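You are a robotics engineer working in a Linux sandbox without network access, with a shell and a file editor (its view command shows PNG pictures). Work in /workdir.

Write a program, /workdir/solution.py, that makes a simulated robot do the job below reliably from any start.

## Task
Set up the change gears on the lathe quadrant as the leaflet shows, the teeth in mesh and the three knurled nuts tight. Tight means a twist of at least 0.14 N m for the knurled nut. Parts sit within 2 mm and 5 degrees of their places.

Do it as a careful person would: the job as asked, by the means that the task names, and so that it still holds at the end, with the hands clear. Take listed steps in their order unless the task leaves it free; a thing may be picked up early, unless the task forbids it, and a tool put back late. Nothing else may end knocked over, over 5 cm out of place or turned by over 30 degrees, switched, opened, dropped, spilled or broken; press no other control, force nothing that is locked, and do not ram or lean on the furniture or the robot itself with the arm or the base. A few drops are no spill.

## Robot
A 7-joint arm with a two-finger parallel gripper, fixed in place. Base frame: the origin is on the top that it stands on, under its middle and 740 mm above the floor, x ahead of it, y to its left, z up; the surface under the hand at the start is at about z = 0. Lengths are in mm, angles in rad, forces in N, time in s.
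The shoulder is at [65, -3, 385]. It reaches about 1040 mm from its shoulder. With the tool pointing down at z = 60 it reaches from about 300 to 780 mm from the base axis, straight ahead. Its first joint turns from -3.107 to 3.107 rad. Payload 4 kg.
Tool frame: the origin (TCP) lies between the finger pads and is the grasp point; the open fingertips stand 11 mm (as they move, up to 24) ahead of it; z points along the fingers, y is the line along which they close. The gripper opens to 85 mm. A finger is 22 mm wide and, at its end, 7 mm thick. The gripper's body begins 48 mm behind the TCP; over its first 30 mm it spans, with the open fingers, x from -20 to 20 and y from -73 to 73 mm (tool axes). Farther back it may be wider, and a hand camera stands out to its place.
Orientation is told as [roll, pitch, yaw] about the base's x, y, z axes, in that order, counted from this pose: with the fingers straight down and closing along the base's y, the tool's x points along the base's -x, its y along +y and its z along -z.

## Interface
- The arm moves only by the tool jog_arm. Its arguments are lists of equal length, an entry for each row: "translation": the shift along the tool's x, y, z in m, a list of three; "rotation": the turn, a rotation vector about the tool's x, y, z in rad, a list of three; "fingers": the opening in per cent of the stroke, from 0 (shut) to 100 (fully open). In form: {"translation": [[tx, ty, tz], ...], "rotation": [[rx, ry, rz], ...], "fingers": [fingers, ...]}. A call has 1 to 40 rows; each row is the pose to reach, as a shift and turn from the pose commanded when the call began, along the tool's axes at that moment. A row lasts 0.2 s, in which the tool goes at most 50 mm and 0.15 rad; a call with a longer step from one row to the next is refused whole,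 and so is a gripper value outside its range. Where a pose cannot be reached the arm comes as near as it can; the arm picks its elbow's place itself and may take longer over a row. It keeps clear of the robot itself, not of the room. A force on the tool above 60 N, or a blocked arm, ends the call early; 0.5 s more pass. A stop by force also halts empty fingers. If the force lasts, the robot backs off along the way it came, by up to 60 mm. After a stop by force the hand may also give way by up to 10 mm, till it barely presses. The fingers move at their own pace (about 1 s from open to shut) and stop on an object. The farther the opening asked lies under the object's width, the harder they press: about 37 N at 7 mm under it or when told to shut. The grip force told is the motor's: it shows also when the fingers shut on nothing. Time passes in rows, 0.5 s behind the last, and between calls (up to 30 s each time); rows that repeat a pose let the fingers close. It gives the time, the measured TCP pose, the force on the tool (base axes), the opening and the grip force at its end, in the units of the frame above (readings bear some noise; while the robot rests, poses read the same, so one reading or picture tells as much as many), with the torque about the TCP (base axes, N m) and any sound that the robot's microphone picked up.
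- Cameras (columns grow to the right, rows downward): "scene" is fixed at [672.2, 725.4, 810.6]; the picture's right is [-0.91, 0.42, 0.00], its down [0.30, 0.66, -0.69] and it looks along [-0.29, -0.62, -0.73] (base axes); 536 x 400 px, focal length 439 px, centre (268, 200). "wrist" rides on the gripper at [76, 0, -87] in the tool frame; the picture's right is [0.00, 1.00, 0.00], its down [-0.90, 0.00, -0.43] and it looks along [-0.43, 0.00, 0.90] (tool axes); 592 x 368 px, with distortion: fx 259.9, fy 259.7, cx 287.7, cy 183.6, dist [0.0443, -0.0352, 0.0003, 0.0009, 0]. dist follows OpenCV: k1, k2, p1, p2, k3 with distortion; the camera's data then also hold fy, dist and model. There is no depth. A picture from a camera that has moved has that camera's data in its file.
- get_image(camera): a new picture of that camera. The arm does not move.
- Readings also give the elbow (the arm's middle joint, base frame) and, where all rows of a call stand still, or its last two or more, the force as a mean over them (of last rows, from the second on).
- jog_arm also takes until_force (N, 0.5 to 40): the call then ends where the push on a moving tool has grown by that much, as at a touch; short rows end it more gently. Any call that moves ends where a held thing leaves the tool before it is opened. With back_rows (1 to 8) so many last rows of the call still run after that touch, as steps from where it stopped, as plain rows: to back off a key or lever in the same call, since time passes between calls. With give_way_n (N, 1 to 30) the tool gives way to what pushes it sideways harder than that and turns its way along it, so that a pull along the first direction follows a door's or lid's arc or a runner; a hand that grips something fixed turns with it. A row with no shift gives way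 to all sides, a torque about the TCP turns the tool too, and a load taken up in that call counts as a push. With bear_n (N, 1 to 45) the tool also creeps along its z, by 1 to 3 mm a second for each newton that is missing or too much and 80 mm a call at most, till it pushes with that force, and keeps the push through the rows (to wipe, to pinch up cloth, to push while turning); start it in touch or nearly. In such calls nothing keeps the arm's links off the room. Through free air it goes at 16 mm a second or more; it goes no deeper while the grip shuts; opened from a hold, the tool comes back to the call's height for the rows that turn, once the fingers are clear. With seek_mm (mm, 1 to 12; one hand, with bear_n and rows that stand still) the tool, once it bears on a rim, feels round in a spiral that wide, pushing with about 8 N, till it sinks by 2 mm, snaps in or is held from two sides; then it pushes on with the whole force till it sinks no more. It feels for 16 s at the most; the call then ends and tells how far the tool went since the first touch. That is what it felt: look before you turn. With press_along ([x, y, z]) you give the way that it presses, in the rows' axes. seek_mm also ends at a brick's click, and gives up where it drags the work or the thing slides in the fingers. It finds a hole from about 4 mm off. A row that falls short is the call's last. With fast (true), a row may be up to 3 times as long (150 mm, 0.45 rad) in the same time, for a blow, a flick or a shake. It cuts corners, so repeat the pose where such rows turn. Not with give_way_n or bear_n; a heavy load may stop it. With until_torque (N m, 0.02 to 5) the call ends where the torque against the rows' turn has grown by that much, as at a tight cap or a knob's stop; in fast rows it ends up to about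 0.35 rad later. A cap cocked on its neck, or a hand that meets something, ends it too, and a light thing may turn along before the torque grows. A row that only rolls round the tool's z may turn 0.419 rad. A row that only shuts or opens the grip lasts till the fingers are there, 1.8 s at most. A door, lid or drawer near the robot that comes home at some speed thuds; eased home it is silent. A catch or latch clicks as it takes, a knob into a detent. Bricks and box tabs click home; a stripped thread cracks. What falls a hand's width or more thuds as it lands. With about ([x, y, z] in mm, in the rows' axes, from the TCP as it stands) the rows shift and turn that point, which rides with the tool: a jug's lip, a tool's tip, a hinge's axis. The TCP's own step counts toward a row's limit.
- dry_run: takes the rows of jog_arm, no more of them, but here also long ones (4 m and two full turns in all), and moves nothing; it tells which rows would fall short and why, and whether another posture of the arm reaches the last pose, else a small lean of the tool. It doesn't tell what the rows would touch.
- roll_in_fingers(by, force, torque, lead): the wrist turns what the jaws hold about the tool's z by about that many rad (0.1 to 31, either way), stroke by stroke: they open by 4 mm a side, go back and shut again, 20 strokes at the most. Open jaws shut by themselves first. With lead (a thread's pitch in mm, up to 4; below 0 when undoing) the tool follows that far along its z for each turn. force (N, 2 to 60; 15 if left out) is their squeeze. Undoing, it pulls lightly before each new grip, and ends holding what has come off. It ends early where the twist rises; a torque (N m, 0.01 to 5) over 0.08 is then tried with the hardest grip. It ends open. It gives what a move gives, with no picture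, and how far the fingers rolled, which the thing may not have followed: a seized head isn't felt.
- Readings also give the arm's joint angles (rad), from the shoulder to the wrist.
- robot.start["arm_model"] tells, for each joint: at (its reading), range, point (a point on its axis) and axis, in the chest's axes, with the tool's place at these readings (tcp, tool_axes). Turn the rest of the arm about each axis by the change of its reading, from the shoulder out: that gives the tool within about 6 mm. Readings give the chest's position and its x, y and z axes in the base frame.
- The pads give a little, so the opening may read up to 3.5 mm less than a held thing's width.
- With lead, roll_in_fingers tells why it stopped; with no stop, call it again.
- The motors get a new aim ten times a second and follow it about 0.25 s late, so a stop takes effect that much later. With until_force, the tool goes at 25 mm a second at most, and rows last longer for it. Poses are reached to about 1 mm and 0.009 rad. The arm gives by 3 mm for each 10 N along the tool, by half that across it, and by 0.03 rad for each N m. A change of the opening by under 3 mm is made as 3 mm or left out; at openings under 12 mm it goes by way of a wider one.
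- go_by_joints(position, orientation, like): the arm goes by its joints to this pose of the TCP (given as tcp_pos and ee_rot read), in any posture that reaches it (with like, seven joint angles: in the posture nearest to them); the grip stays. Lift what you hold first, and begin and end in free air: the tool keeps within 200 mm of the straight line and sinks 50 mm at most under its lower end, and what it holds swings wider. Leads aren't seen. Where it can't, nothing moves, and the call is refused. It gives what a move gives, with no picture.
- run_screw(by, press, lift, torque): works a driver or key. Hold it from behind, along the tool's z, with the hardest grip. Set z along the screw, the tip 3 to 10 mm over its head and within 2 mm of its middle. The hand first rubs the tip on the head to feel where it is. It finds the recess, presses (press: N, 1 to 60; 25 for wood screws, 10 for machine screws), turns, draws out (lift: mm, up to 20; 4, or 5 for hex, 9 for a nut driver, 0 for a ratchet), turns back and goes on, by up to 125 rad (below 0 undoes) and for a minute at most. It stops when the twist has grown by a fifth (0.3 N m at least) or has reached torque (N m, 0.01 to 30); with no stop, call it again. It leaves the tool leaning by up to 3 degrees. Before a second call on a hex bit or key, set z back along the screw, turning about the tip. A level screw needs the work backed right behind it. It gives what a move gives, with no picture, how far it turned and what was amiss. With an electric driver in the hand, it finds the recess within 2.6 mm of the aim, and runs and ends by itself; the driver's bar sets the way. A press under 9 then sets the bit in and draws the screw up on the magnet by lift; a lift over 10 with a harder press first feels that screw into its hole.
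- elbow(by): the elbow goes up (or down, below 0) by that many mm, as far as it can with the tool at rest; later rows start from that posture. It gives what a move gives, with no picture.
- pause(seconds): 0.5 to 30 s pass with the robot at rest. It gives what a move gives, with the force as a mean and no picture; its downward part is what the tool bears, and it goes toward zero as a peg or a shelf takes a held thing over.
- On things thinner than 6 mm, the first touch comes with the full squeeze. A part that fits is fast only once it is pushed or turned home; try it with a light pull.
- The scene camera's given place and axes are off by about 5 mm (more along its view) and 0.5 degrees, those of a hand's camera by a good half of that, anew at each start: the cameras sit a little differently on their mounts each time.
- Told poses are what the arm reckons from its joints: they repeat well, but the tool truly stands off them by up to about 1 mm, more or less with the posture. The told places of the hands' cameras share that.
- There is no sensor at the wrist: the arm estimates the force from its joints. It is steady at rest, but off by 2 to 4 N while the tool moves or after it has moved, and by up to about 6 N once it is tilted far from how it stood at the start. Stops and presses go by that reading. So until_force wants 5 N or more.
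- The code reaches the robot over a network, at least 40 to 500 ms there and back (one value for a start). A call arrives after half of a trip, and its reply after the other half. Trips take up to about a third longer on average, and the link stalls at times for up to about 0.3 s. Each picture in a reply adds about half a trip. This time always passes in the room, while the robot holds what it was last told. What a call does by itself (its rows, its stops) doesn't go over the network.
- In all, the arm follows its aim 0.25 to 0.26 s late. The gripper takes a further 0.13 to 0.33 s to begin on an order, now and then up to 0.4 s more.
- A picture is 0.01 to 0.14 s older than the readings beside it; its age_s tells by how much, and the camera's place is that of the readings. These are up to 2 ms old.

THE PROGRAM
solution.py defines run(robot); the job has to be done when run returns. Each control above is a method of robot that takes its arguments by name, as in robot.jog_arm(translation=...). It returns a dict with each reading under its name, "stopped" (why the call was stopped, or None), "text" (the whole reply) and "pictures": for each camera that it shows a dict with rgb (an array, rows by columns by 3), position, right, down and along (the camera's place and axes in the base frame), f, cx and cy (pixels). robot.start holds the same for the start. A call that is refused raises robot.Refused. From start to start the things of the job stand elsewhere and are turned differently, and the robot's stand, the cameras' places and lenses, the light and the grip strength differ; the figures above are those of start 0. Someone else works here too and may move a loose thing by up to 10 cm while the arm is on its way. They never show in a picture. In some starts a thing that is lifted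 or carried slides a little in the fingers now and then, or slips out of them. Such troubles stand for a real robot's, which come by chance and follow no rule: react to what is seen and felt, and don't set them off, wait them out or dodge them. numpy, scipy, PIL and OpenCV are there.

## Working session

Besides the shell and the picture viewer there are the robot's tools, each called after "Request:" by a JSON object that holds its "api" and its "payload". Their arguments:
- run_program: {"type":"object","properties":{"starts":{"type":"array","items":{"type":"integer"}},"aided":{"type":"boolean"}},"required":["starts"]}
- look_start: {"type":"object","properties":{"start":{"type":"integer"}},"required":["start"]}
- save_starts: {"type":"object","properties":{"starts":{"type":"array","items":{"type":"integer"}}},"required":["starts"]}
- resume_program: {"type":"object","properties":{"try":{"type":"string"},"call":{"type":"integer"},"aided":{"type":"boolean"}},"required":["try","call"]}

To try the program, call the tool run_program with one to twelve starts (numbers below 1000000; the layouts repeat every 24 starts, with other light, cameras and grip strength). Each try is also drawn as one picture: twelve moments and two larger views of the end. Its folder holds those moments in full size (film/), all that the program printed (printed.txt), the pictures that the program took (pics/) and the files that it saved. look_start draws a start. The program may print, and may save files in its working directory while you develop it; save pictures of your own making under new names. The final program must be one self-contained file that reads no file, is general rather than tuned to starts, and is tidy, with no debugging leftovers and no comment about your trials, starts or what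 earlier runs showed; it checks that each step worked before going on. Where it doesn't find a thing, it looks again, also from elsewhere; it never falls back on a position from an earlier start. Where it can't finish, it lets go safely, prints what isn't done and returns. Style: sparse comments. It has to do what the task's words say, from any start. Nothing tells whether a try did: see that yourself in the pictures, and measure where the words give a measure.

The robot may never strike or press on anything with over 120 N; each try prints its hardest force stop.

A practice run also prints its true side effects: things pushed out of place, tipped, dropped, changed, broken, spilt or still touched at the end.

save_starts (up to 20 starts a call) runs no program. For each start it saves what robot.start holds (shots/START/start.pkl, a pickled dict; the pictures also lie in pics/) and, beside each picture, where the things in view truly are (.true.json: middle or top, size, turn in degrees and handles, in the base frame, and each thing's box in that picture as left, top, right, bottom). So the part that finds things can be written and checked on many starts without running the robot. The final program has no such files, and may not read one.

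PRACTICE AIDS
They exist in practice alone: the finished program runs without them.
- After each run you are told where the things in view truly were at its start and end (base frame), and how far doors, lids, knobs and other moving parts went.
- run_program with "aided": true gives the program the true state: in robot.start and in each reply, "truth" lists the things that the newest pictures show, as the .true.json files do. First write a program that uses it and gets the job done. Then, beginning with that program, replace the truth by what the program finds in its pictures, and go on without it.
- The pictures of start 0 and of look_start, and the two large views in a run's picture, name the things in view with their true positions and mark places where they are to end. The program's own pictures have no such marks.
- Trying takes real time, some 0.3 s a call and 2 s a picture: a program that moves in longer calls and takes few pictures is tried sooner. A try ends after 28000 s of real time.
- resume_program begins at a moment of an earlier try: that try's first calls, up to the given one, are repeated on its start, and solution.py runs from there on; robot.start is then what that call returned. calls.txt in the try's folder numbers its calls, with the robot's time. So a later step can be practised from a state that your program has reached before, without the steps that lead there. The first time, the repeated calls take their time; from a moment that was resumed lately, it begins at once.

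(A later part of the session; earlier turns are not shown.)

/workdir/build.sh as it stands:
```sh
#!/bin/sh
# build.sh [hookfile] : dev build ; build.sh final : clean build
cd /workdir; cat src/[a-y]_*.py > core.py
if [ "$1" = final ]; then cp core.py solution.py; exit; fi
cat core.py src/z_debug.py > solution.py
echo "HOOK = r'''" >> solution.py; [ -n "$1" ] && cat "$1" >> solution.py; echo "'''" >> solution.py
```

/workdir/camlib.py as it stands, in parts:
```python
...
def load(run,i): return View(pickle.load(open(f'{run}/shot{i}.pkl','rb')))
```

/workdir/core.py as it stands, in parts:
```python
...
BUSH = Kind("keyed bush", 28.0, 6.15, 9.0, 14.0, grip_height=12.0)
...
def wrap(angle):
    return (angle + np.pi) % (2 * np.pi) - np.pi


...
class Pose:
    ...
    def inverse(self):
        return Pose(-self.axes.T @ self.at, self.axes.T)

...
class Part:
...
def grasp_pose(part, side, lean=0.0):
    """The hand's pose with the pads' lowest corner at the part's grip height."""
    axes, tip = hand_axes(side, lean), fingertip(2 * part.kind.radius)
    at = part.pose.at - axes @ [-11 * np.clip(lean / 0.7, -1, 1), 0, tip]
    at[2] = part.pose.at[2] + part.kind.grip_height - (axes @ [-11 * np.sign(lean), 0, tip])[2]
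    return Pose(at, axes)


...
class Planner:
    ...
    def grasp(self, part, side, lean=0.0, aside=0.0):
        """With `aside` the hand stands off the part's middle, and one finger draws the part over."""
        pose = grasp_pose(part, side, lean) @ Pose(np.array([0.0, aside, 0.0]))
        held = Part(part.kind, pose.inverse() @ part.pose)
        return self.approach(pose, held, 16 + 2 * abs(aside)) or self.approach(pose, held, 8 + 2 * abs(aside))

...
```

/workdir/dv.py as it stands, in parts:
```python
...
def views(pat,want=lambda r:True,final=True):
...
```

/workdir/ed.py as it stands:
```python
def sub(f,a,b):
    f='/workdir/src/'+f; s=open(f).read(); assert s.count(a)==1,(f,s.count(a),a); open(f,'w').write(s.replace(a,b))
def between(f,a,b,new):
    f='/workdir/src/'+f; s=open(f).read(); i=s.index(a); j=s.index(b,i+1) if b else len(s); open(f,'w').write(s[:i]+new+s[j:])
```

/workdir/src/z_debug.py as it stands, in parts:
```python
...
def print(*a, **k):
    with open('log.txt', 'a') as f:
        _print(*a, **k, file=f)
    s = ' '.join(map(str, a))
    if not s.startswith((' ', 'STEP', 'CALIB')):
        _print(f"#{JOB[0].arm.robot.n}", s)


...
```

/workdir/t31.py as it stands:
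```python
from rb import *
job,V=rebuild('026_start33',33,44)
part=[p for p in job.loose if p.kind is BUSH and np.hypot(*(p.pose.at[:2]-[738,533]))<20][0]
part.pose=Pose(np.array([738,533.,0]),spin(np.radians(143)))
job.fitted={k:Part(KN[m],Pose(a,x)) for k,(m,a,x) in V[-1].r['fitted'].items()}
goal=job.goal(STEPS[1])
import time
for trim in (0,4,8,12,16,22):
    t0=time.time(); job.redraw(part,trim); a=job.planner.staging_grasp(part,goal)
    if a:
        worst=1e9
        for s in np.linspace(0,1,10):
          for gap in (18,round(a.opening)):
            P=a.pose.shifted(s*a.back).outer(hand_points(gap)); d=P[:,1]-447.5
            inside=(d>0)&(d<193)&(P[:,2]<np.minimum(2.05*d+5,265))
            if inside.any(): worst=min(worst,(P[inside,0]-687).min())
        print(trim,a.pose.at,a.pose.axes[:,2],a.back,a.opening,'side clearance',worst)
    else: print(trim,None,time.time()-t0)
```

```bash
cd /workdir && cat dv.py; python3 - <<'E'
import pickle
f=open('runs/027_start33/views.pkl','rb')
while True:
    try: r=pickle.load(f)
    except EOFError: break
    if 35<r['n']<90:
        print(r['n'],r['stack'][:2],[(t['centre'],t['yaw']) for t in r['truth'] if 'leaflet' in t['name']])
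E
sed -n 59,70p runs/027_start33/log.txt | cut -c1-200
python3 - <<'E'
import glob,re
rows=[]
for f in sorted(glob.glob('/workdir/runs/0[12][0-9]_start*/log.txt')):
    prev=None
    for l in open(f):
        m=re.match(r'\s+measure (.+?) \[(.*?)\] (\S+) (\S+) (\S+) \(array\(.*\), np.float64\((.*?)\)\)',l)
        if not m: continue
        name,yaw,match,clar,err=m[1],float(m[3]),float(m[4]),float(m[5]),float(m[6])
        if 'nut' in name: continue
        if abs(err)>8: rows.append((f.split('/')[-2],name,match,clar,err))
print(len(rows))
for r in rows: print(r)
E
```

```text
from core import *
import pickle
np.set_printoptions(precision=2,suppress=True,linewidth=200)
M4=np.array([-0.18,3.2,1.0,0.0003,0.0039,-0.0024])
def old(run,i,mount=M4):
    r=pickle.load(open(f'runs/{run}/shot{i}.pkl','rb')); return View(r['pictures']['wrist'],mount,tool_pose(r['state']),r['state']['finger_gap'])
def rect(v,pose,z,h,n=440):
    g=np.linspace(-h,h,n); P=lattice(-g,-g,[z])[:,:,0]
    return np.uint8(np.clip(resample(v.rgb,v.project(pose.outer(P)),cv2.INTER_CUBIC),0,255))[:,:,::-1].copy()
def crop(v,p,h,n=440,marks=()):
    c=v.project(np.array(p,float)); r=h/v.pixel_size(np.array(p,float)); g=np.linspace(-r,r,n)
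    px=np.stack(np.meshgrid(g+c[0],g+c[1]),-1)
    im=np.uint8(np.clip(resample(v.rgb,px,cv2.INTER_CUBIC),0,255))[:,:,::-1].copy()
    for P,col in marks:
        for u in (v.project(P)-c+r)*(n-1)/(2*r): cv2.circle(im,(int(round(u[0])),int(round(u[1]))),1,col,-1)
    return im
def sheet(ims,cols,fn='v/a.png'):
    ims=list(ims)
    while len(ims)%cols: ims.append(ims[0]*0)
    cv2.imwrite(fn,np.vstack([np.hstack(ims[i:i+cols]) for i in range(0,len(ims),cols)]))
def label(im,t,y=14):
    cv2.putText(im,t,(3,y),0,.45,(0,0,0),3); cv2.putText(im,t,(3,y),0,.45,(255,255,255),1); return im
import glob
KINDS=(BUSH, COLLAR, NUT, BLACK, STEEL, BRASS, BROWN); KN={k.name:k for k in KINDS}
def views(pat,want=lambda r:True,final=True):
    for f in sorted(glob.glob(f'runs/{pat}*/views.pkl')):
        R=[]
        with open(f,'rb') as h:
            while True:
                try: R.append(pickle.load(h))
                except EOFError: break
        for r in R:
            r['run']=f.split('/')[1]; r['who']=[s for s in r['stack'] if s not in ('outer','take_in','look_at','<listcomp>','look_around')][0]
            if not want(r): continue
            pic=dict(r['pic'],rgb=cv2.imdecode(r['png'],1)); L=R[-1]
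            v=View(pic,np.zeros(3)) if r['tool'] is None else View(pic,(L if final else r)['mount'].copy(),Pose(*r['tool']),r['gap'])
            v.r=r; v.truth=r['truth']; v.q=Pose(*L['quadrant']); yield v
def tpose(t):
    return Pose(np.array([*t['centre'][:2],t['foot_top_z'][0]],float),spin(np.radians(t['yaw'])))
38 ['look_around', 'inspect'] [([477.0, 544.0, 133.0], 0.0)]
40 ['look_around', 'inspect'] [([477.0, 544.0, 133.0], 0.0)]
42 ['look_around', 'inspect'] [([477.0, 544.0, 133.0], 0.0)]
45 ['look_at', 'examine'] [([477.0, 544.0, 133.0], 0.0)]
48 ['line_up', 'pick'] [([477.0, 544.0, 133.0], 0.0)]
56 ['look_at', 'recover'] [([474.0, 554.0, 133.0], 2.0)]
58 ['look_around', 'inspect'] [([474.0, 554.0, 133.0], 2.0)]
60 ['look_around', 'inspect'] [([474.0, 554.0, 133.0], 2.0)]
62 ['look_around', 'inspect'] [([474.0, 554.0, 133.0], 2.0)]
64 ['look_at', 'examine'] [([474.0, 554.0, 133.0], 2.0)]
67 ['line_up', 'pick'] [([474.0, 554.0, 133.0], 2.0)]
79 ['look_at', 'examine'] [([468.0, 558.0, 133.0], 3.0)]
82 ['line_up', 'pick'] [([468.0, 558.0, 133.0], 3.0)]
89 ['insert', 'fit_part'] [([468.0, 558.0, 133.0], 3.0)]
   measure keyed bush [738.08 534.09   0.  ] 142.5 0.67 0.15 (array([0.08, 1.09]), np.float64(-1.5))
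  #68 186s jog_ take<pick<_fit_part [728.  458.5  76.4] f[ 1.5 -3.4  0.5] g34.1
  #69 190s jog_ take<pick<_fit_part [736.1 520.7  34.8] f[ 1.4 -2.7  1.2] g34.1
  #70 193s jog_ set_fingers<take<pick [736.2 520.6  34.9] f[ 1.4 -2.6  1.5] g19.7
  #71 195s jog_ pick<_fit_part [727.8 458.1  77.2] f[ 0.5  1.1 -1. ] g19.7
  #72 205s go_b go<put_down [526.4 115.6 361.8] f[ 1.5 -3.5 -0.1] g19.7
  #73 209s go_b go<put_down [525.5 117.6  81.7] f[ 0.8 -0.4 -0.7] g19.7
  #74 212s jog_ put_down<_fit_part [525.8 117.3  39.9] f[-0.1 -0.8  3.9] g19.7
  #75 214s jog_ set_fingers<release<put_down [525.4 117.2  38.5] f[ 0.7 -1.3  1.3] g33.1
  #76 216s jog_ release<put_down<_fit_part [525.4 117.   80.5] f[ 1.3  0.1 -0.4] g33.1
  #77 218s jog_ set_fingers<open_hand<look_at<examine [525.4 117.   80.2] f[ 1.3  0.1 -0.2] g84.7
  #78 220s go_b go<look_at<examine [503.  111.6  64.2] f[ 0.  -1.   0.6] g84.7
49
('012_start5', 'red spacing collar', 0.48, 0.58, -168.3)
('012_start9', 'keyed bush', 0.65, 0.11, 36.2)
('013_start2', 'keyed bush', 0.4, 0.14, 176.1)
('013_start2', 'keyed bush', 0.4, 0.39, 126.6)
('013_start2', 'keyed bush', 0.36, 0.14, -114.0)
('018_start10', 'keyed bush', 0.65, 0.06, -25.2)
('018_start10', 'yellow brass gear', 0.52, 0.88, 179.8)
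('019_start13', 'keyed bush', 0.67, 0.13, 82.6)
('020_start19', 'red spacing collar', 0.49, 0.47, -172.9)
('021_start21', 'keyed bush', 0.61, 0.17, 70.7)
('021_start22', 'keyed bush', 0.68, 0.11, -63.6)
('021_start23', 'keyed bush', 0.65, 0.12, -30.6)
('022_start3', 'keyed bush', 0.68, 0.11, -121.2)
('022_start6', 'red spacing collar', 0.3, 0.54, 33.9)
('023_start2', 'keyed bush', 0.46, 0.15, -123.4)
('023_start2', 'keyed bush', 0.37, 0.27, 21.7)
('023_start2', 'keyed bush', 0.39, 0.64, 59.3)
('023_start3', 'keyed bush', 0.39, 0.25, 38.1)
('023_start6', 'keyed bush', 0.43, 0.31, 28.6)
('023_start6', 'keyed bush', 0.4, 0.2, -152.1)
('023_start6', 'keyed bush', 0.42, 0.21, 26.0)
('023_start6', 'keyed bush', 0.48, 0.31, 58.2)
('023_start6', 'keyed bush', 0.41, 0.33, -44.2)
('023_start6', 'keyed bush', 0.38, 0.43, -105.3)
('023_start6', 'keyed bush', 0.45, 0.22, 53.4)
('024_start2', 'keyed bush', 0.38, 0.32, -123.8)
('024_start2', 'keyed bush', 0.37, 0.66, -10.2)
('024_start2', 'keyed bush', 0.38, 0.24, -164.2)
('024_start2', 'red spacing collar', 0.31, 0.54, 43.0)
('024_start3', 'keyed bush', 0.33, 0.16, 93.1)
('024_start3', 'keyed bush', 0.37, 0.22, -23.1)
('024_start3', 'keyed bush', 0.39, 0.34, -55.6)
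('024_start3', 'red spacing collar', 0.53, 0.47, 178.3)
('024_start6', 'keyed bush', 0.39, 0.3, 147.6)
('025_start2', 'keyed bush', 0.44, 0.34, -66.5)
('025_start3', 'keyed bush', 0.37, 0.17, -59.1)
('025_start3', 'keyed bush', 0.41, 0.35, -51.0)
('025_start3', 'black iron gear', 0.3, 0.61, 50.5)
('025_start6', 'keyed bush', 0.37, 0.65, 60.2)
('025_start6', 'keyed bush', 0.4, 0.73, 62.7)
('025_start6', 'keyed bush', 0.44, 0.33, 12.0)
('025_start6', 'keyed bush', 0.36, 0.64, 38.0)
('026_start24', 'keyed bush', 0.48, 0.22, -8.8)
('026_start25', 'keyed bush', 0.33, 0.15, 171.3)
('026_start29', 'yellow brass gear', 0.5, 0.65, 148.1)
('026_start33', 'keyed bush', 0.66, 0.14, 71.1)
('026_start36', 'keyed bush', 0.37, 0.29, 165.8)
('027_start32', 'keyed bush', 0.67, 0.11, 33.0)
('027_start32', 'black iron gear', 0.44, 0.66, 26.0)
```

```bash
cd /workdir && python3 - <<'E'
import glob,re
pairs=[]
for f in sorted(glob.glob('/workdir/runs/0[12][0-9]_start*/log.txt')):
    last='';first=None
    for l in open(f):
        if l.startswith('  #'): last=l
        m=re.match(r'\s+measure (.+?) \[(.*?)\] (\S+) (\S+) (\S+) \(array\(.*\), np.float64\((.*?)\)\)',l)
        if not m: continue
        name,yaw,match,clar,err=m[1],float(m[3]),float(m[4]),float(m[5]),float(m[6])
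        if 'nut' in name or 'bush' in name: continue
        if 'line_up' in last:
            if first: pairs.append((f.split('/')[-2],name,first,(match,clar,err)))
        else: first=(match,clar,err)
print(len(pairs))
for p in pairs:
    if abs(p[2][2])>6 or abs(p[3][2])>6: print(p)
import numpy as np
for n in set(p[1] for p in pairs):
    a=np.array([[p[2][1],p[3][1]] for p in pairs if p[1]==n]); print(n,len(a),np.percentile(a,[0,10,50],axis=0).T.round(2).tolist())
E
sed -n '/^def measure/,/^def fit_in_hand/p' src/c_fit.py | head -90; sed -n '/^def key_turn/,/^def /p' src/c_fit.py
```

```text
320
('012_start5', 'red spacing collar', (0.63, 0.71, 0.6), (0.48, 0.58, -168.3))
('018_start10', 'yellow brass gear', (0.58, 1.07, -0.3), (0.52, 0.88, 179.8))
('020_start19', 'red spacing collar', (0.59, 0.62, -0.4), (0.49, 0.47, -172.9))
('024_start3', 'red spacing collar', (0.64, 0.71, 0.4), (0.53, 0.47, 178.3))
('025_start3', 'black iron gear', (0.5, 1.1, 0.3), (0.3, 0.61, 50.5))
('026_start29', 'yellow brass gear', (0.66, 1.31, 0.9), (0.5, 0.65, 148.1))
('027_start32', 'black iron gear', (0.44, 0.66, 26.0), (0.6, 1.05, 0.3))
bright steel gear 58 [[1.08, 1.24, 1.34], [0.63, 1.09, 1.28]]
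black iron gear 56 [[0.65, 0.74, 0.96], [0.55, 0.74, 0.9]]
yellow brass gear 47 [[0.96, 1.04, 1.18], [0.65, 0.95, 1.05]]
red spacing collar 112 [[0.53, 0.59, 0.66], [0.47, 0.58, 0.65]]
brown fiber gear 47 [[0.72, 0.82, 0.98], [0.9, 0.96, 1.09]]
def measure(view, kind, guess, span):
    """The pose of a part that stands near the guess, how well it matches, and how clear its key is."""
    pose = Pose(np.array(guess, float))
    size = view.pixel_size(pose.at)
    for reach, step in ((2.0, 1.6 * size), (1.3, 0.6 * size)):
        edges = pose.outer(round_outline(kind, pose.inner(view.camera.at)))
        pose, span = pose.shifted(best_shift(view, edges, span, step, reach)), 2 * size
    clarity = 1.0
    if kind not in (BUSH, NUT):
        turn, clarity = keyway_turn(view, kind, pose, full_turn(360))
        pose = Pose(pose.at, spin(turn))
    pose, match = fit_outline(view, kind, pose, [2, 2, 0.01, 1e-4, 1e-4, 0.1])
    if kind is BUSH:
        turn, clarity = key_turn(view, Pose(pose.at), full_turn(180))
        pose = Pose(pose.at, spin(turn))
    return Pose(pose.at * LEVEL + guess[2] * UP, spin(pose.yaw)), match, clarity


def fit_in_hand(view, kind, held):
def key_turn(view, pose, angles, bare_from=4.0):
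    """Likewise for a bush, by the grey of its key against the bronze."""
    top = lattice([9.7, 10.4], [-1.2, 0, 1.2], [25.0]).reshape(-1, 3)
    front = lattice([11.0], [-1.2, 0, 1.2], np.arange(bare_from + 2, 24, 3)).reshape(-1, 3)
    key, eye = np.vstack([top, front]), pose.inner(view.camera.at)
    facing = np.clip((heading(angles) @ eye - 11) / eye[2] * 2, 0, 1)
    weight = np.where(np.arange(len(key)) < len(top), 1, facing[:, None])
    points = turns_of(key, angles)
    tone, seen = view.look(pose.outer(points))
    weight = weight * seen * ~hidden_by_barrel(points, eye)
    left, right = (tone - view.look(pose.outer(turns_of(key, angles + aside)))[0] for aside in (0.42, -0.42))
    greyer = np.sort([left[..., 2] - left[..., 1], right[..., 2] - right[..., 1]], 0)
    stands_out = np.maximum(np.minimum(left, right), -np.maximum(left, right))[..., 0]
    votes = np.clip(0.7 * greyer[0] + 0.3 * greyer[1], -1, 1) + 0.4 * np.clip(stands_out, 0, 0.5)
    score = (weight * votes).sum(1) / (weight.sum(1) + 2)
    best = angles[score.argmax()]
    share = np.clip(score - 0.6 * score.max(), 0, None) * (abs(wrap(angles - best)) < 0.3) + 1e-9
    return best + np.average(wrap(angles - best), weights=share), score.max()


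def measure(view, kind, guess, span):
```

```bash
cd /workdir && python3 - <<'E'
from ed import *
between('f_plan.py','    def grasp(self, part, side, lean=0.0, aside=0.0):','    def direct_grasp','''    def grasp(self, part, side, lean=0.0):
        pose = grasp_pose(part, side, lean)
        held = Part(part.kind, pose.inverse() @ part.pose)
        return self.approach(pose, held, 16) or self.approach(pose, held, 8)

''')
between('f_plan.py','        asides = (0,) if part.kind.teeth','            if approach and self.put_down','''        choices = [(abs(lean) + 0.1 * abs(wrap(part.pose.yaw + offset - azimuth))
                    + 2 * (part.kind is BUSH and abs(np.sin(offset)) > 0.7), part.pose.yaw + offset, lean)
                   for offset in set(sides) for lean in leans]
        for _, side, lean in sorted(choices):
            approach = self.grasp(part, side, lean)
''')
E
sh build.sh; python3 t31.py; awk 'length>120' core.py; python3 -m pyflakes core.py 2>/dev/null; cat src/b_view.py; sed -n 1,175p src/c_fit.py
```

```text
0 None 0.9438683986663818
4 None 0.9545855522155762
8 None 1.0052664279937744
12 None 1.0183846950531006
16 [736.02 516.86  33.1 ] [ 0.11  0.88 -0.47] [ -9.63 -78.4   42.  ] 34 side clearance -21.459026192559577
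22 [736.6  521.57  36.02] [ 0.09  0.76 -0.64] [ -8.42 -68.61  58.  ] 34 side clearance -20.534155367288008


# ---------------------------------------------------------------- pictures

def resample(image, pixels, mode=cv2.INTER_LINEAR):
    flat = np.asarray(pixels, np.float32).reshape(-1, 2)
    rows = np.resize(flat, (-(-len(flat) // 512), 512, 2))
    values = cv2.remap(image, rows, None, mode, borderMode=cv2.BORDER_REPLICATE)
    return values.reshape(-1, *image.shape[2:])[:len(flat)].reshape(pixels.shape[:-1] + image.shape[2:])


def tones(rgb):
    """Log brightness, redness and blueness."""
    red, green, blue = np.moveaxis(np.log(rgb + 8.0), -1, 0)
    return np.stack([(red + green + blue) / 3, red - green, blue - green], -1)


class View:
    """A picture with its camera. `mount`, the error of the camera's place, is shared and refined in place."""

    def __init__(self, picture, mount, tool=None, gap=STROKE):
        self.picture, self.tool, self.gap, self.mount = picture, tool, gap, mount
        self.rgb = np.asarray(picture["rgb"], np.float32)
        self.clear = np.zeros(self.rgb.shape[:2], np.float32)
        self.clear[2:-2, 2:-2] = 1
        if tool is not None:
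            for box, sign in itertools.product(finger_boxes(gap), (1, -1)):
                self.mask(tool.outer(lattice(*box) * [1, sign, 1]), 2 if mount.any() else 15)
        tone = tones(cv2.GaussianBlur(self.rgb, (0, 0), 0.6))
        warm = (self.clear > 0) & (tone[..., 1] > 0.05) & (tone[..., 2] < -0.1) & (tone[..., 0] > 4)
        if tool is None:
            rows, columns = np.indices(warm.shape) / np.array(warm.shape)[:, None, None]
            warm &= (abs(rows - 0.6) < 0.2) & (abs(columns - 0.5) < 0.15)
        self.tone = tone - (np.median(tone[warm], 0) if warm.any() else np.float32([4.8, 0.2, -0.3]))

    def hull(self, points):
        return cv2.convexHull(np.int32(np.round(self.project(points))).reshape(-1, 2))

    def mask(self, points, margin):
        cv2.fillConvexPoly(self.clear, self.hull(points), 0)
        cv2.polylines(self.clear, [self.hull(points)], True, 0, margin)

    @property
    def camera(self):
        if self.tool is None:
            axes = np.array([self.picture[name] for name in ("right", "down", "along")], float).T
            return Pose(self.picture["position"] + self.mount, axes)
        return self.tool @ Pose(CAMERA_AT + self.mount[:3], CAMERA_AXES @ turned(self.mount[3:]))

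    def project(self, points):
        lens, local = self.picture, self.camera.inner(points)
        x, y = np.moveaxis(local[..., :2] / np.maximum(local[..., 2:], 1.0), -1, 0)
        k1, k2, p1, p2, k3 = lens.get("dist", np.zeros(5))
        r2 = np.minimum(x * x + y * y, 2.2)
        gain = 1 + r2 * (k1 + r2 * (k2 + r2 * k3))
        u = x * gain + 2 * p1 * x * y + p2 * (r2 + 2 * x * x)
        v = y * gain + p1 * (r2 + 2 * y * y) + 2 * p2 * x * y
        return np.stack([u * lens["f"] + lens["cx"], v * lens.get("fy", lens["f"]) + lens["cy"]], -1)

    def look(self, points):
        """The tones at these points, relative to the bench's, and whether they are in view."""
        pixels = self.project(points)
        return resample(self.tone, pixels), resample(self.clear, pixels) > 0.99

    def pixel_size(self, point):
        return self.camera.inner(point)[..., 2] / self.picture["f"]


def is_bench(tone):
    light, red, blue = np.moveaxis(tone, -1, 0)
    return (light > -0.9) & (light < 0.45) & (abs(red) < 0.1) & (blue > -0.15) & (blue - red < 0.16)


def is_green(tone):
    return (tone[..., 1] < -0.36) & (tone[..., 2] - tone[..., 1] > 0.35) & (tone[..., 0] > -1.2)


def spot_quadrant(view):
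    """The rough pose of the quadrant in a picture, or None."""
    cell = 3.0
    plane = lattice(np.arange(-900, 1000, cell), np.arange(-1000, 1000, cell), [BUSH_SEAT])[:, :, 0]
    tone, seen = view.look(plane)
    green = cv2.morphologyEx(np.uint8(is_green(tone) & seen), cv2.MORPH_CLOSE, np.ones((5, 5)))
    count, labels, stats, _ = cv2.connectedComponentsWithStats(green)
    paint = lattice(np.arange(-60, 58, 6), np.arange(-18, 16, 6), [BUSH_SEAT]).reshape(-1, 3)
    label = lattice(np.arange(-33, 34, 6), [-39.5, -36], [8]).reshape(-1, 3)
    plate = lattice([-84, -78, 78, 84], np.arange(-28, 29, 7), [8]).reshape(-1, 3)
    around = np.vstack([lattice([-102, 102], np.arange(-50, 51, 10), [0]).reshape(-1, 3),
                        lattice(np.arange(-90, 91, 12), [-60, 64], [0]).reshape(-1, 3)])
    best, best_score = None, 2.3
    for index in range(1, count):
        if not 2500 < stats[index, cv2.CC_STAT_AREA] * cell ** 2 < 14000:
            continue
        blob = plane[labels == index] * LEVEL
        axis = bearing(np.linalg.svd(blob - blob.mean(0), full_matrices=False)[2][0])
        shifts = lattice(np.arange(-15, 16, 3), np.arange(-15, 16, 3), [0]).reshape(-1, 1, 3)
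        for yaw in (axis + np.radians(np.arange(-9, 13, 3)) + [[0], [np.pi]]).ravel():
            pose = Pose(blob.mean(0), spin(yaw))
            on_paint, on_label, on_plate, outside = (
                view.look(pose.outer(points + shifts))[0] for points in (paint, label, plate, around))
            lighter = on_label[..., 0] - np.median(on_plate[..., 0], 1, keepdims=True)
            score = (is_green(on_paint).mean(1) + np.clip(lighter / 0.6, 0, 1).mean(1)
                     + (~is_bench(on_plate) & ~is_green(on_plate)).mean(1) / 2 + is_bench(outside).mean(1))
            if score.max() > best_score:
                best, best_score = Pose(pose.outer(shifts[score.argmax(), 0]), pose.axes), score.max()
    return best


# ---------------------------------------------------------------- outlines

def rim(points, outward, along, face):
    """Edge samples: a point, a step off its face, a step along the edge, a spot on the face."""
    return np.stack(np.broadcast_arrays(points, points + outward / 10, points + along / 10, face), 1)


def arc(radius, face_radius, z, angles):
    ray = heading(angles)
    return rim(radius * ray + z * UP, np.sign(radius - face_radius) * ray,
               heading(angles + np.pi / 2), face_radius * ray + z * UP)


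def border(corners, z, spacing, inset):
    """Straight edges with their face on the left."""
    corners = np.array([[x, y, z] for x, y in corners], float)
    edges = []
    for start, end in zip(corners[:-1], corners[1:]):
        length = np.linalg.norm(end - start)
        count, along = max(2, round(length / spacing)), (end - start) / length
        points = start + np.outer((np.arange(count) + 1) / (count + 1), end - start)
        outward = np.cross(along, UP)
        edges.append(rim(points, outward, along, points - inset * outward))
    return np.vstack(edges)


def rectangle(x, y, length, width):
    return [(x + i * length / 2, y + j * width / 2) for i, j in ((-1, -1), (1, -1), (1, 1), (-1, 1), (-1, -1))]


def teeth_outline(kind):
    n, z = kind.teeth, kind.height
    tooth = np.vstack([border([(n - 3.15, -1.83), (n + 1.9, -0.64)], z, 2.5, 1),
                       border([(n + 1.9, 0.64), (n - 3.15, 1.83)], z, 2.5, 1)])
    tooth[:, 3] = [n - 4.4, 0, z]
    tooth = np.vstack([tooth, arc(n - 2.75, n - 4.4, z, np.array([np.pi / n]))])
    return np.vstack([tooth @ spin(angle).T for angle in full_turn(n)])


KEYWAY = border([(8.85, 2.5), (11.7, 2.5), (11.7, -2.5), (8.85, -2.5)], 12.0, 1.0, 1.5)
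QUADRANT = np.vstack([border(rectangle(0, 0, 178.8, 94.1), 6.4, 6, 3),
                      border(rectangle(0.17, -35.8, 74.2, 11.2), 8.0, 2.5, 1.2)])
STUD_TIPS = np.vstack([arc(3.0, 0.5, STUD_TIP, full_turn(16)) + [x, y, 0] for x, y in STUDS.values()])


def hidden_by_barrel(points, eye):
    """Whether a bush's barrel stands between these points and the eye, all in its frame."""
    rise = (BUSH.height - points[..., 2]) / (eye[2] - points[..., 2])
    way = (eye - points)[..., :2] * rise[..., None]
    nearest = np.clip(-(points[..., :2] * way).sum(-1) / ((way * way).sum(-1) + 1e-9), 0, 1)
    return np.linalg.norm(points[..., :2] + nearest[..., None] * way, axis=-1) < BUSH.radius + 0.2


def round_outline(kind, eye):
    """The edges of a part that don't depend on how it is turned."""
    z, around = kind.height, full_turn(48)
    if kind.teeth:
        return np.vstack([arc(kind.bore, 12.6, z, around), arc(14.0, 12.6, z, around[::3])])
    foot = arc(kind.reach - 0.35, 0, 0, around[heading(around) @ eye > kind.reach + 0.2 * eye[2]])
    foot[:, 3] = foot[:, 0] + 2 * UP
    if kind is BUSH:
        flange = arc(13.85, 12.0, 3.9, around)
        return np.vstack([arc(kind.bore, 7.4, z, full_turn(32)), arc(8.3, 7.3, z, full_turn(32)),
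                          flange[~hidden_by_barrel(flange[:, 3], eye)], foot])
    middle = (kind.bore + kind.radius) / 2
    return np.vstack([arc(kind.bore, middle, z, full_turn(32)), arc(kind.radius, middle, z, around), foot])


def full_outline(kind, eye):
    edges = round_outline(kind, eye)
    if kind in (BUSH, NUT):
        return edges
    edges = edges[np.linalg.norm(edges[:, 0, :2] - [kind.bore, 0], axis=1) > 3]
    if kind.teeth:
        edges = np.vstack([edges[np.hypot(*edges[:, 0, :2].T) < 13], teeth_outline(kind)])
    return np.vstack([edges, KEYWAY])


def normals(pixels):
    along = pixels[..., 2, :] - pixels[..., 0, :]
    normal = unit(along[..., ::-1] * [1, -1])
    return normal * np.sign((normal * (pixels[..., 1, :] - pixels[..., 0, :])).sum(-1, keepdims=True))


def evidence(view, edges, reach=1.3):
    """How well the picture shows these edges: about 0 by chance, up to 1."""
    pixels = view.project(edges)
    on, step = pixels[..., 0, :], reach * normals(pixels)
    inside, outside, face = (resample(view.tone, at) for at in (on - step, on + step, pixels[..., 3, :]))
    off_face, on_face = (np.linalg.norm((tone - face) * [1, 2, 2], axis=-1) for tone in (outside, inside))
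    seen = resample(view.clear, on) > 0.99
    votes = seen * (off_face - on_face) / (off_face + on_face + 0.15)
    return votes.sum(-1) / np.maximum(seen.sum(-1), 0.5 * seen.shape[-1])


def best_shift(view, edges, span, step, reach=1.3):
    steps = np.arange(-span, span + 0.01, step)
    shifts = lattice(steps, steps, [0]).reshape(-1, 3)
    return shifts[evidence(view, edges + shifts[:, None, None], reach).argmax()]


def find_edges(view, pixels, span):
    """Where the picture's edges lie beside the expected ones, with their normals and weights."""
    on, normal = pixels[:, 0], normals(pixels)
    steps = np.arange(-span - 1.25, span + 1.3, 0.25)
    profile = resample(view.rgb, on[:, None] + steps[:, None] * normal[:, None], cv2.INTER_CUBIC)
    slope, steps = np.linalg.norm(profile[:, 6:] - profile[:, :-6], axis=2), steps[3:-3]
    before, here, after = slope[:, :-2], slope[:, 1:-1], slope[:, 2:]
    rank = np.sqrt(here) * ((here >= before) & (here > after)) * np.exp(-0.7 * (steps[1:-1] / span) ** 2)
    pick = np.arange(len(on)), rank.argmax(1)
    bend = np.minimum(before[pick] - 2 * here[pick] + after[pick], -1e-6)
    offset = steps[pick[1] + 1] + 0.25 * np.clip((before[pick] - after[pick]) / (2 * bend), -1, 1)
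    weight = np.clip(here[pick] / 25 - 0.2, 0, 1) * (rank[pick] > 0) * (resample(view.clear, on) > 0.99)
    return on + offset[:, None] * normal, normal, weight


def adjust(views, predict, spread, spans, first=None):
    """Fits parameters, expected within `spread` of zero, so that predict's pixels meet the edges."""
    spread = np.append(spread, 0.3)
    values = np.zeros(len(spread))
    for span in spans:
        pixels = predict(values[:-1])
        starts, first = pixels if first is None else first, None
        found, normal, weight = map(np.concatenate, zip(*map(find_edges, views, starts, [span] * len(views))))

        def misses(trial):
            return ((np.concatenate(predict(trial[:-1]))[:, 0] - found) * normal).sum(1) + trial[-1]

        miss = misses(values)
        slopes = np.stack([(misses(values + nudge) - miss) * 100 for nudge in np.diag(spread / 100)], 1)
        change, trust = np.zeros(len(spread)), weight
        for _ in range(6):
            system = slopes.T * (trust / 0.5 ** 2)
            change = np.linalg.solve(system @ slopes + np.eye(len(spread)), -system @ miss - values / spread)
            trust = weight / (1 + ((miss + slopes @ change) / (span / 4)) ** 2)
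        values = values + change * spread
    predict(values[:-1])
    return values[:-1], trust.sum() / max(weight.sum(), 1)


def moved(pose, values, pivot=0.0):
    """The pose shifted and turned along its own axes, about a point on its z."""
    axes = turned(values[3:])
    return pose @ Pose(values[:3] + pivot * (UP - axes[:, 2]), axes)


def level(values):
    return np.array([values[0], values[1], 0, 0, 0, values[2]])


def calibrate(views, quadrant):
    """Refines the wrist camera's mount together with the quadrant's pose."""
    mount, edges = views[0].mount, np.vstack([QUADRANT, STUD_TIPS])
    before = mount.copy()

    def predict(values):
        mount[:] = before + values[3:]
        return [view.project(moved(quadrant, level(values)).outer(edges)) for view in views]

    first = [view.project(quadrant.outer(edges) + best_shift(view, quadrant.outer(QUADRANT), 9, 0.75))
             for view in views]
    values, fit = adjust(views, predict, [5, 5, 0.05] + [3] * 3 + [0.006] * 3, (4, 4, 3, 2, 2, 1.5), first)
    return moved(quadrant, level(values)), fit


def fit_quadrant(view, quadrant, spread, spans):
    edges = np.vstack([QUADRANT, STUD_TIPS])
    values, _ = adjust([view], lambda values: [view.project(moved(quadrant, level(values)).outer(edges))],
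                       spread, spans)
    return moved(quadrant, level(values))


def refit_quadrant(view, quadrant):
```

```bash
cd /workdir && sh build.sh final && python3 -c "import solution; print('ok')" && grep -n "open(\|pickle\|truth" solution.py; wc solution.py; md5sum solution.py
```

```text
ok
1083:    def is_open(self, pose):
1096:        if self.terrain.clearance(hand, self.terrain.tight) < 0.5 or not self.is_open(pose):
1103:                    if self.is_open(entry) and all(
 1712  9413 82047 solution.py
83d656a1b8c831a560cca85fb6d464fd  solution.py
```

Request:
{"api": "run_program", "payload": {"starts": [57,51,52,54,56,60]}}

```text
start 57: the program ran to its end; ended at 1556 s after 404 calls; force stops 0; side effects: none; picture: runs/028_start57/film.png
truly, at the start (base frame, mm): keyed bush middle [566.0, 138.0, 14.0], turned -25.0 degrees; keyed bush middle [710.0, 25.0, 14.0], turned 51.0 degrees; keyed bush middle [738.0, 533.0, 14.0], turned 144.0 degrees; bright steel gear middle [640.0, 368.0, 6.0], turned -100.0 degrees; black iron gear middle [304.0, 231.0, 6.0], turned 107.0 degrees; yellow brass gear middle [297.0, 42.0, 6.0], turned 139.0 degrees; brown fiber gear middle [405.0, 314.0, 6.0], turned -112.0 degrees; red spacing collar middle [382.0, 139.0, 6.0], turned 151.0 degrees; red spacing collar middle [693.0, 280.0, 6.0], turned 170.0 degrees; knurled nut middle [773.0, 325.0, 8.0], turned -23.0 degrees; knurled nut middle [691.0, 76.0, 8.0], turned -69.0 degrees; knurled nut middle [856.0, 350.0, 8.0], turned 100.0 degrees
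truly, at the end (base frame, mm): bright steel gear middle [483.0, 239.0, 36.0], turned 4.0 degrees; black iron gear middle [535.0, 250.0, 36.0], turned 0.0 degrees; yellow brass gear middle [535.0, 250.0, 48.0], turned -2.0 degrees; brown fiber gear middle [582.0, 235.0, 48.0], turned -6.0 degrees; red spacing collar middle [484.0, 239.0, 48.0], turned 6.0 degrees; knurled nut middle [535.0, 250.0, 63.0], turned -20.0 degrees; knurled nut middle [484.0, 239.0, 63.0], turned -44.0 degrees; knurled nut middle [582.0, 235.0, 63.0], turned 96.0 degrees; change gear leaflet middle [466.0, 551.0, 133.0], turned 1.0 degrees; hex drive shaft middle [80.0, 275.0, 53.0], turned 0.0 degrees; vane holder middle [80.0, 235.0, 7.0], turned 0.0 degrees
the brown fiber gear isn't in the fingers; trying again

start 51: the program ran to its end; ended at 1301 s after 352 calls; force stops 0; side effects: none; picture: runs/028_start51/film.png
truly, at the start (base frame, mm): keyed bush middle [114.0, 575.0, 14.0], turned -49.0 degrees; keyed bush middle [466.0, 514.0, 14.0], turned -94.0 degrees; keyed bush middle [390.0, 483.0, 14.0], turned 61.0 degrees; bright steel gear middle [0.0, 495.0, 6.0], turned 165.0 degrees; black iron gear middle [285.0, 389.0, 6.0], turned -19.0 degrees; yellow brass gear middle [60.0, 321.0, 6.0], turned -129.0 degrees; brown fiber gear middle [123.0, 420.0, 6.0], turned -95.0 degrees; red spacing collar middle [457.0, 808.0, 6.0], turned 35.0 degrees; red spacing collar middle [411.0, 616.0, 6.0], turned 2.0 degrees; knurled nut middle [326.0, 623.0, 8.0], turned -177.0 degrees; knurled nut middle [200.0, 620.0, 8.0], turned -104.0 degrees; knurled nut middle [520.0, 725.0, 8.0], turned -34.0 degrees; brass thumb nut middle [-127.0, 311.0,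 11.0], turned -45.0 degrees; hex drive shaft middle [-103.0, 216.0, 53.0], turned 45.0 degrees; pump dowel middle [-69.0, 250.0, 29.0], turned -45.0 degrees; brass thumb nut middle [-194.0, 244.0, 11.0], turned -45.0 degrees
truly, at the end (base frame, mm): bright steel gear middle [208.0, 476.0, 36.0], turned 48.0 degrees; black iron gear middle [237.0, 520.0, 36.0], turned 45.0 degrees; yellow brass gear middle [236.0, 519.0, 48.0], turned 44.0 degrees; brown fiber gear middle [280.0, 542.0, 48.0], turned 40.0 degrees; red spacing collar middle [208.0, 476.0, 48.0], turned 47.0 degrees; knurled nut middle [237.0, 520.0, 63.0], turned -172.0 degrees; knurled nut middle [208.0, 476.0, 63.0], turned -108.0 degrees; knurled nut middle [281.0, 542.0, 63.0], turned -21.0 degrees; pump dowel middle [-69.0, 250.0, 29.0], turned -45.0 degrees; change gear leaflet middle [-14.0, 727.0, 133.0], turned 47.0 degrees; brass thumb nut middle [-127.0, 311.0, 11.0], turned -45.0 degrees; hex drive shaft middle [-103.0, 216.0, 53.0], turned 45.0 degrees; vane holder middle [-74.0, 187.0, 7.0], turned 45.0 degrees

start 52: the program ran to its end; ended at 1462 s after 401 calls; force stops 0; side effects: none; picture: runs/028_start52/film.png
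truly, at the start (base frame, mm): keyed bush middle [412.0, 312.0, 14.0], turned -8.0 degrees; keyed bush middle [620.0, 278.0, 14.0], turned 72.0 degrees; keyed bush middle [555.0, 308.0, 14.0], turned -27.0 degrees; bright steel gear middle [259.0, 193.0, 6.0], turned -31.0 degrees; black iron gear middle [374.0, 0.0, 6.0], turned -83.0 degrees; yellow brass gear middle [441.0, 147.0, 6.0], turned -74.0 degrees; brown fiber gear middle [309.0, 362.0, 6.0], turned 84.0 degrees; red spacing collar middle [358.0, 207.0, 6.0], turned -99.0 degrees; red spacing collar middle [691.0, 231.0, 6.0], turned 117.0 degrees; knurled nut middle [812.0, 344.0, 8.0], turned 34.0 degrees; knurled nut middle [516.0, 76.0, 8.0], turned 77.0 degrees; knurled nut middle [605.0, 164.0, 8.0], turned 171.0 degrees; change gear leaflet middle [544.0, 568.0, 133.0], turned 2.0 degrees; pump dowel middle [78.0, 275.0, 29.0], turned -90.0 degrees
truly, at the end (base frame, mm): bright steel gear middle [434.0, 239.0, 36.0], turned 3.0 degrees; black iron gear middle [485.0, 250.0, 36.0], turned 0.0 degrees; yellow brass gear middle [485.0, 250.0, 48.0], turned -2.0 degrees; brown fiber gear middle [532.0, 235.0, 48.0], turned -4.0 degrees; red spacing collar middle [434.0, 239.0, 48.0], turned 5.0 degrees; knurled nut middle [532.0, 235.0, 63.0], turned -2.0 degrees; knurled nut middle [434.0, 239.0, 63.0], turned 104.0 degrees; knurled nut middle [485.0, 250.0, 63.0], turned -176.0 degrees; carbon vane middle [78.0, 189.0, 18.0], turned 0.0 degrees; carbon vane middle [78.0, 227.0, 18.0], turned 0.0 degrees; change gear leaflet middle [544.0, 568.0, 133.0], turned 2.0 degrees; hex drive shaft middle [30.0, 275.0, 53.0], turned 0.0 degrees; vane holder middle [30.0, 235.0, 7.0], turned 0.0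 degrees
the keyed bush isn't in the fingers; trying again
the brown fiber gear isn't in the fingers; trying again
the knurled nut isn't in the fingers; trying again

start 54: the program ran to its end; ended at 1325 s after 355 calls; force stops 0; side effects: none; picture: runs/028_start54/film.png
truly, at the start (base frame, mm): keyed bush middle [814.0, -288.0, 14.0], turned 68.0 degrees; keyed bush middle [444.0, -394.0, 14.0], turned 31.0 degrees; keyed bush middle [631.0, -307.0, 14.0], turned 161.0 degrees; bright steel gear middle [614.0, -161.0, 6.0], turned -100.0 degrees; black iron gear middle [382.0, -195.0, 6.0], turned 83.0 degrees; yellow brass gear middle [415.0, 82.0, 6.0], turned -124.0 degrees; brown fiber gear middle [293.0, -64.0, 6.0], turned 109.0 degrees; red spacing collar middle [555.0, -266.0, 6.0], turned 179.0 degrees; red spacing collar middle [518.0, 15.0, 6.0], turned 92.0 degrees; knurled nut middle [395.0, -32.0, 8.0], turned -104.0 degrees; knurled nut middle [596.0, -80.0, 8.0], turned -111.0 degrees; knurled nut middle [416.0, -278.0, 8.0], turned 64.0 degrees; change gear leaflet middle [748.0, 58.0, 133.0], turned -47.0 degrees
truly, at the end (base frame, mm): bright steel gear middle [440.0, -102.0, 36.0], turned -41.0 degrees; black iron gear middle [484.0, -131.0, 36.0], turned -46.0 degrees; yellow brass gear middle [484.0, -130.0, 48.0], turned -46.0 degrees; brown fiber gear middle [506.0, -175.0, 48.0], turned -37.0 degrees; red spacing collar middle [440.0, -102.0, 48.0], turned -39.0 degrees; knurled nut middle [440.0, -102.0, 63.0], turned -114.0 degrees; knurled nut middle [484.0, -131.0, 63.0], turned -120.0 degrees; knurled nut middle [507.0, -175.0, 63.0], turned 83.0 degrees; change gear leaflet middle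 [748.0, 58.0, 133.0], turned -47.0 degrees

start 56: the program ran to its end; ended at 1381 s after 352 calls; force stops 0; side effects: none; picture: runs/028_start56/film.png
truly, at the start (base frame, mm): keyed bush middle [644.0, 230.0, 14.0], turned -173.0 degrees; keyed bush middle [493.0, 365.0, 14.0], turned -176.0 degrees; keyed bush middle [803.0, 56.0, 14.0], turned -119.0 degrees; bright steel gear middle [245.0, 197.0, 6.0], turned -130.0 degrees; black iron gear middle [346.0, 355.0, 6.0], turned -26.0 degrees; yellow brass gear middle [526.0, 161.0, 6.0], turned -104.0 degrees; brown fiber gear middle [226.0, 445.0, 6.0], turned -132.0 degrees; red spacing collar middle [740.0, 254.0, 6.0], turned 10.0 degrees; red spacing collar middle [777.0, 394.0, 6.0], turned -115.0 degrees; knurled nut middle [424.0, 409.0, 8.0], turned 102.0 degrees; knurled nut middle [589.0, 220.0, 8.0], turned -131.0 degrees; knurled nut middle [711.0, 29.0, 8.0], turned 21.0 degrees; brass thumb nut middle [80.0, 360.0, 11.0], turned -90.0 degrees; hex drive shaft middle [30.0, 275.0, 53.0], turned 0.0 degrees; pump dowel middle [78.0, 275.0, 29.0], turned -90.0 degrees; brass thumb nut middle [-15.0, 360.0, 11.0], turned -90.0 degrees
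truly, at the end (base frame, mm): bright steel gear middle [434.0, 239.0, 36.0], turned 3.0 degrees; black iron gear middle [485.0, 250.0, 36.0], turned 0.0 degrees; yellow brass gear middle [485.0, 250.0, 48.0], turned 0.0 degrees; brown fiber gear middle [532.0, 235.0, 48.0], turned 8.0 degrees; red spacing collar middle [434.0, 239.0, 48.0], turned 0.0 degrees; knurled nut middle [485.0, 250.0, 63.0], turned 99.0 degrees; knurled nut middle [434.0, 239.0, 63.0], turned -101.0 degrees; knurled nut middle [532.0, 235.0, 63.0], turned 46.0 degrees; pump dowel middle [78.0, 275.0, 29.0], turned -90.0 degrees; change gear leaflet middle [564.0, 558.0, 133.0], turned 2.0 degrees; hex drive shaft middle [30.0, 275.0, 53.0], turned 0.0 degrees; vane holder middle [30.0, 235.0, 7.0], turned 0.0 degrees

start 60: the program ran to its end; ended at 1474 s after 350 calls; force stops 0; side effects: none; picture: runs/028_start60/film.png
truly, at the start (base frame, mm): keyed bush middle [341.0, 240.0, 14.0], turned 33.0 degrees; keyed bush middle [664.0, 105.0, 14.0], turned 14.0 degrees; keyed bush middle [712.0, 78.0, 14.0], turned -178.0 degrees; bright steel gear middle [537.0, 126.0, 6.0], turned -128.0 degrees; black iron gear middle [394.0, 311.0, 6.0], turned -94.0 degrees; yellow brass gear middle [360.0, 104.0, 6.0], turned -168.0 degrees; brown fiber gear middle [201.0, 386.0, 6.0], turned -21.0 degrees; red spacing collar middle [422.0, 419.0, 6.0], turned -92.0 degrees; red spacing collar middle [776.0, 406.0, 6.0], turned -45.0 degrees; knurled nut middle [597.0, 316.0, 8.0], turned 78.0 degrees; knurled nut middle [568.0, 403.0, 8.0], turned -129.0 degrees; knurled nut middle [874.0, 221.0, 8.0], turned 34.0 degrees
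truly, at the end (base frame, mm): bright steel gear middle [483.0, 239.0, 36.0], turned 3.0 degrees; black iron gear middle [535.0, 250.0, 36.0], turned 0.0 degrees; yellow brass gear middle [535.0, 250.0, 48.0], turned -3.0 degrees; brown fiber gear middle [582.0, 235.0, 48.0], turned 9.0 degrees; red spacing collar middle [484.0, 239.0, 48.0], turned 4.0 degrees; knurled nut middle [484.0, 239.0, 63.0], turned 79.0 degrees; knurled nut middle [535.0, 250.0, 63.0], turned -137.0 degrees; knurled nut middle [582.0, 235.0, 63.0], turned 44.0 degrees; change gear leaflet middle [553.0, 556.0, 133.0], turned 1.0 degrees; pump dowel middle [128.0, 275.0, 29.0], turned -90.0 degrees; brass thumb nut middle [130.0, 360.0, 11.0], turned -90.0 degrees; vane holder middle [80.0, 235.0, 7.0], turned 0.0 degrees
```

View /workdir/runs/028_start52/film.png

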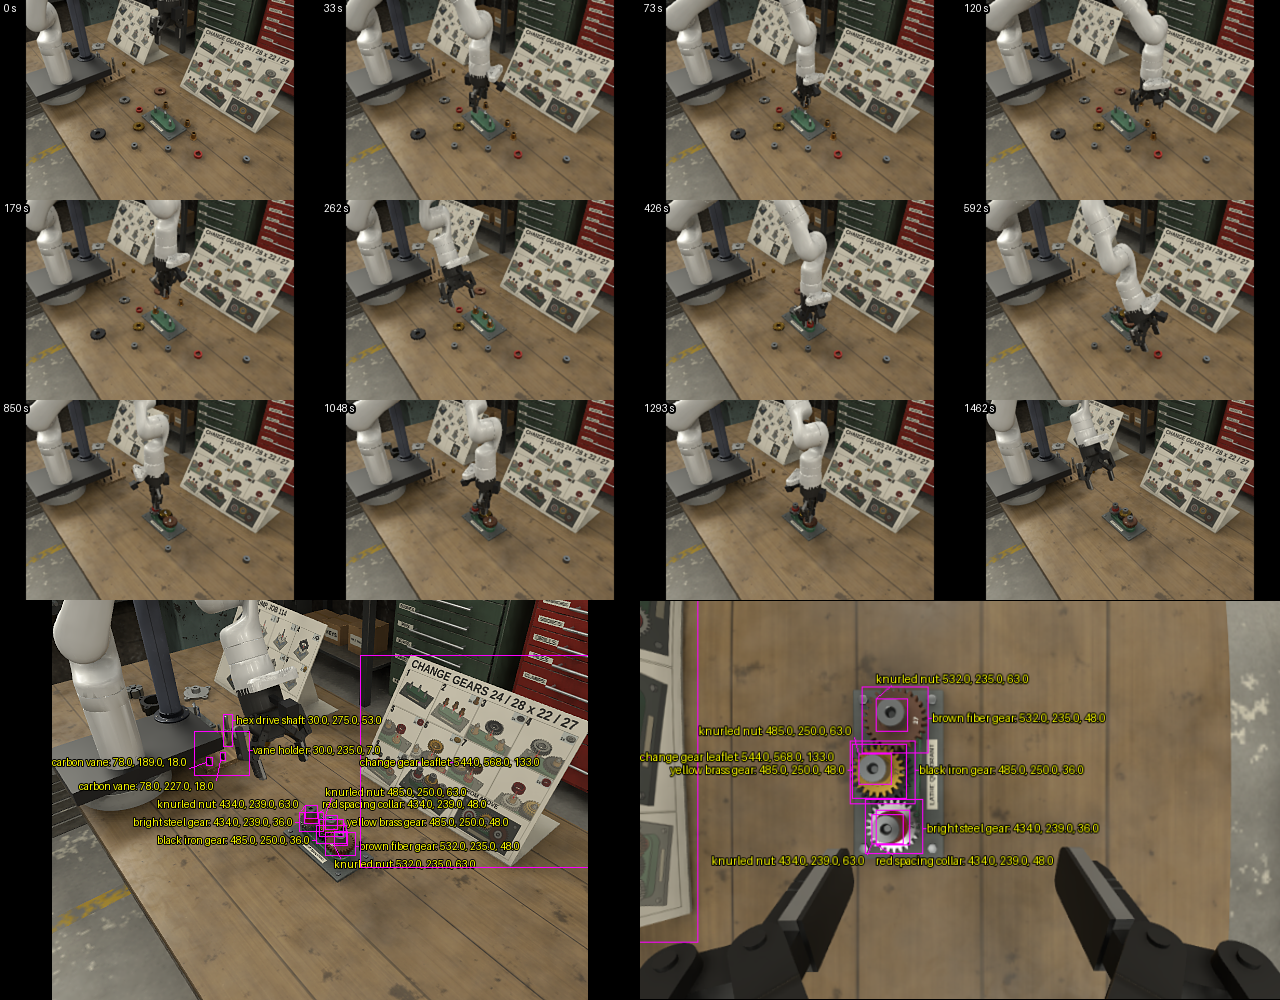

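```bash
cd /workdir; md5sum solution.py; ls runs/028_start52 runs/028_start52/film; cat runs/028_start52/printed.txt; tail -12 runs/028_start52/calls.txt | cut -c1-220; ls runs/028_start52/pics | tail -4
```

```text
83d656a1b8c831a560cca85fb6d464fd  solution.py
runs/028_start52:
calls.txt
film
film.png
pics
printed.txt
solution.py

runs/028_start52/film:
00_0s.png
01_33s.png
02_73s.png
03_120s.png
04_179s.png
05_262s.png
06_426s.png
07_592s.png
08_850s.png
09_1048s.png
10_1293s.png
11_1462s.png
the keyed bush isn't in the fingers; trying again
the brown fiber gear isn't in the fingers; trying again
the knurled nut isn't in the fingers; trying again
390 1425.5 s roll_in_fingers
391 1436.7 s roll_in_fingers
392 1437.8 s jog_arm
393 1439.2 s jog_arm
394 1441.2 s jog_arm
395 1446.2 s go_by_joints
396 1446.2 s get_image
397 1452.3 s go_by_joints
398 1452.4 s get_image
399 1460.4 s go_by_joints
400 1460.5 s get_image
401 1462.3 s jog_arm
454_wrist.json
454_wrist.png
456_wrist.json
456_wrist.png
```

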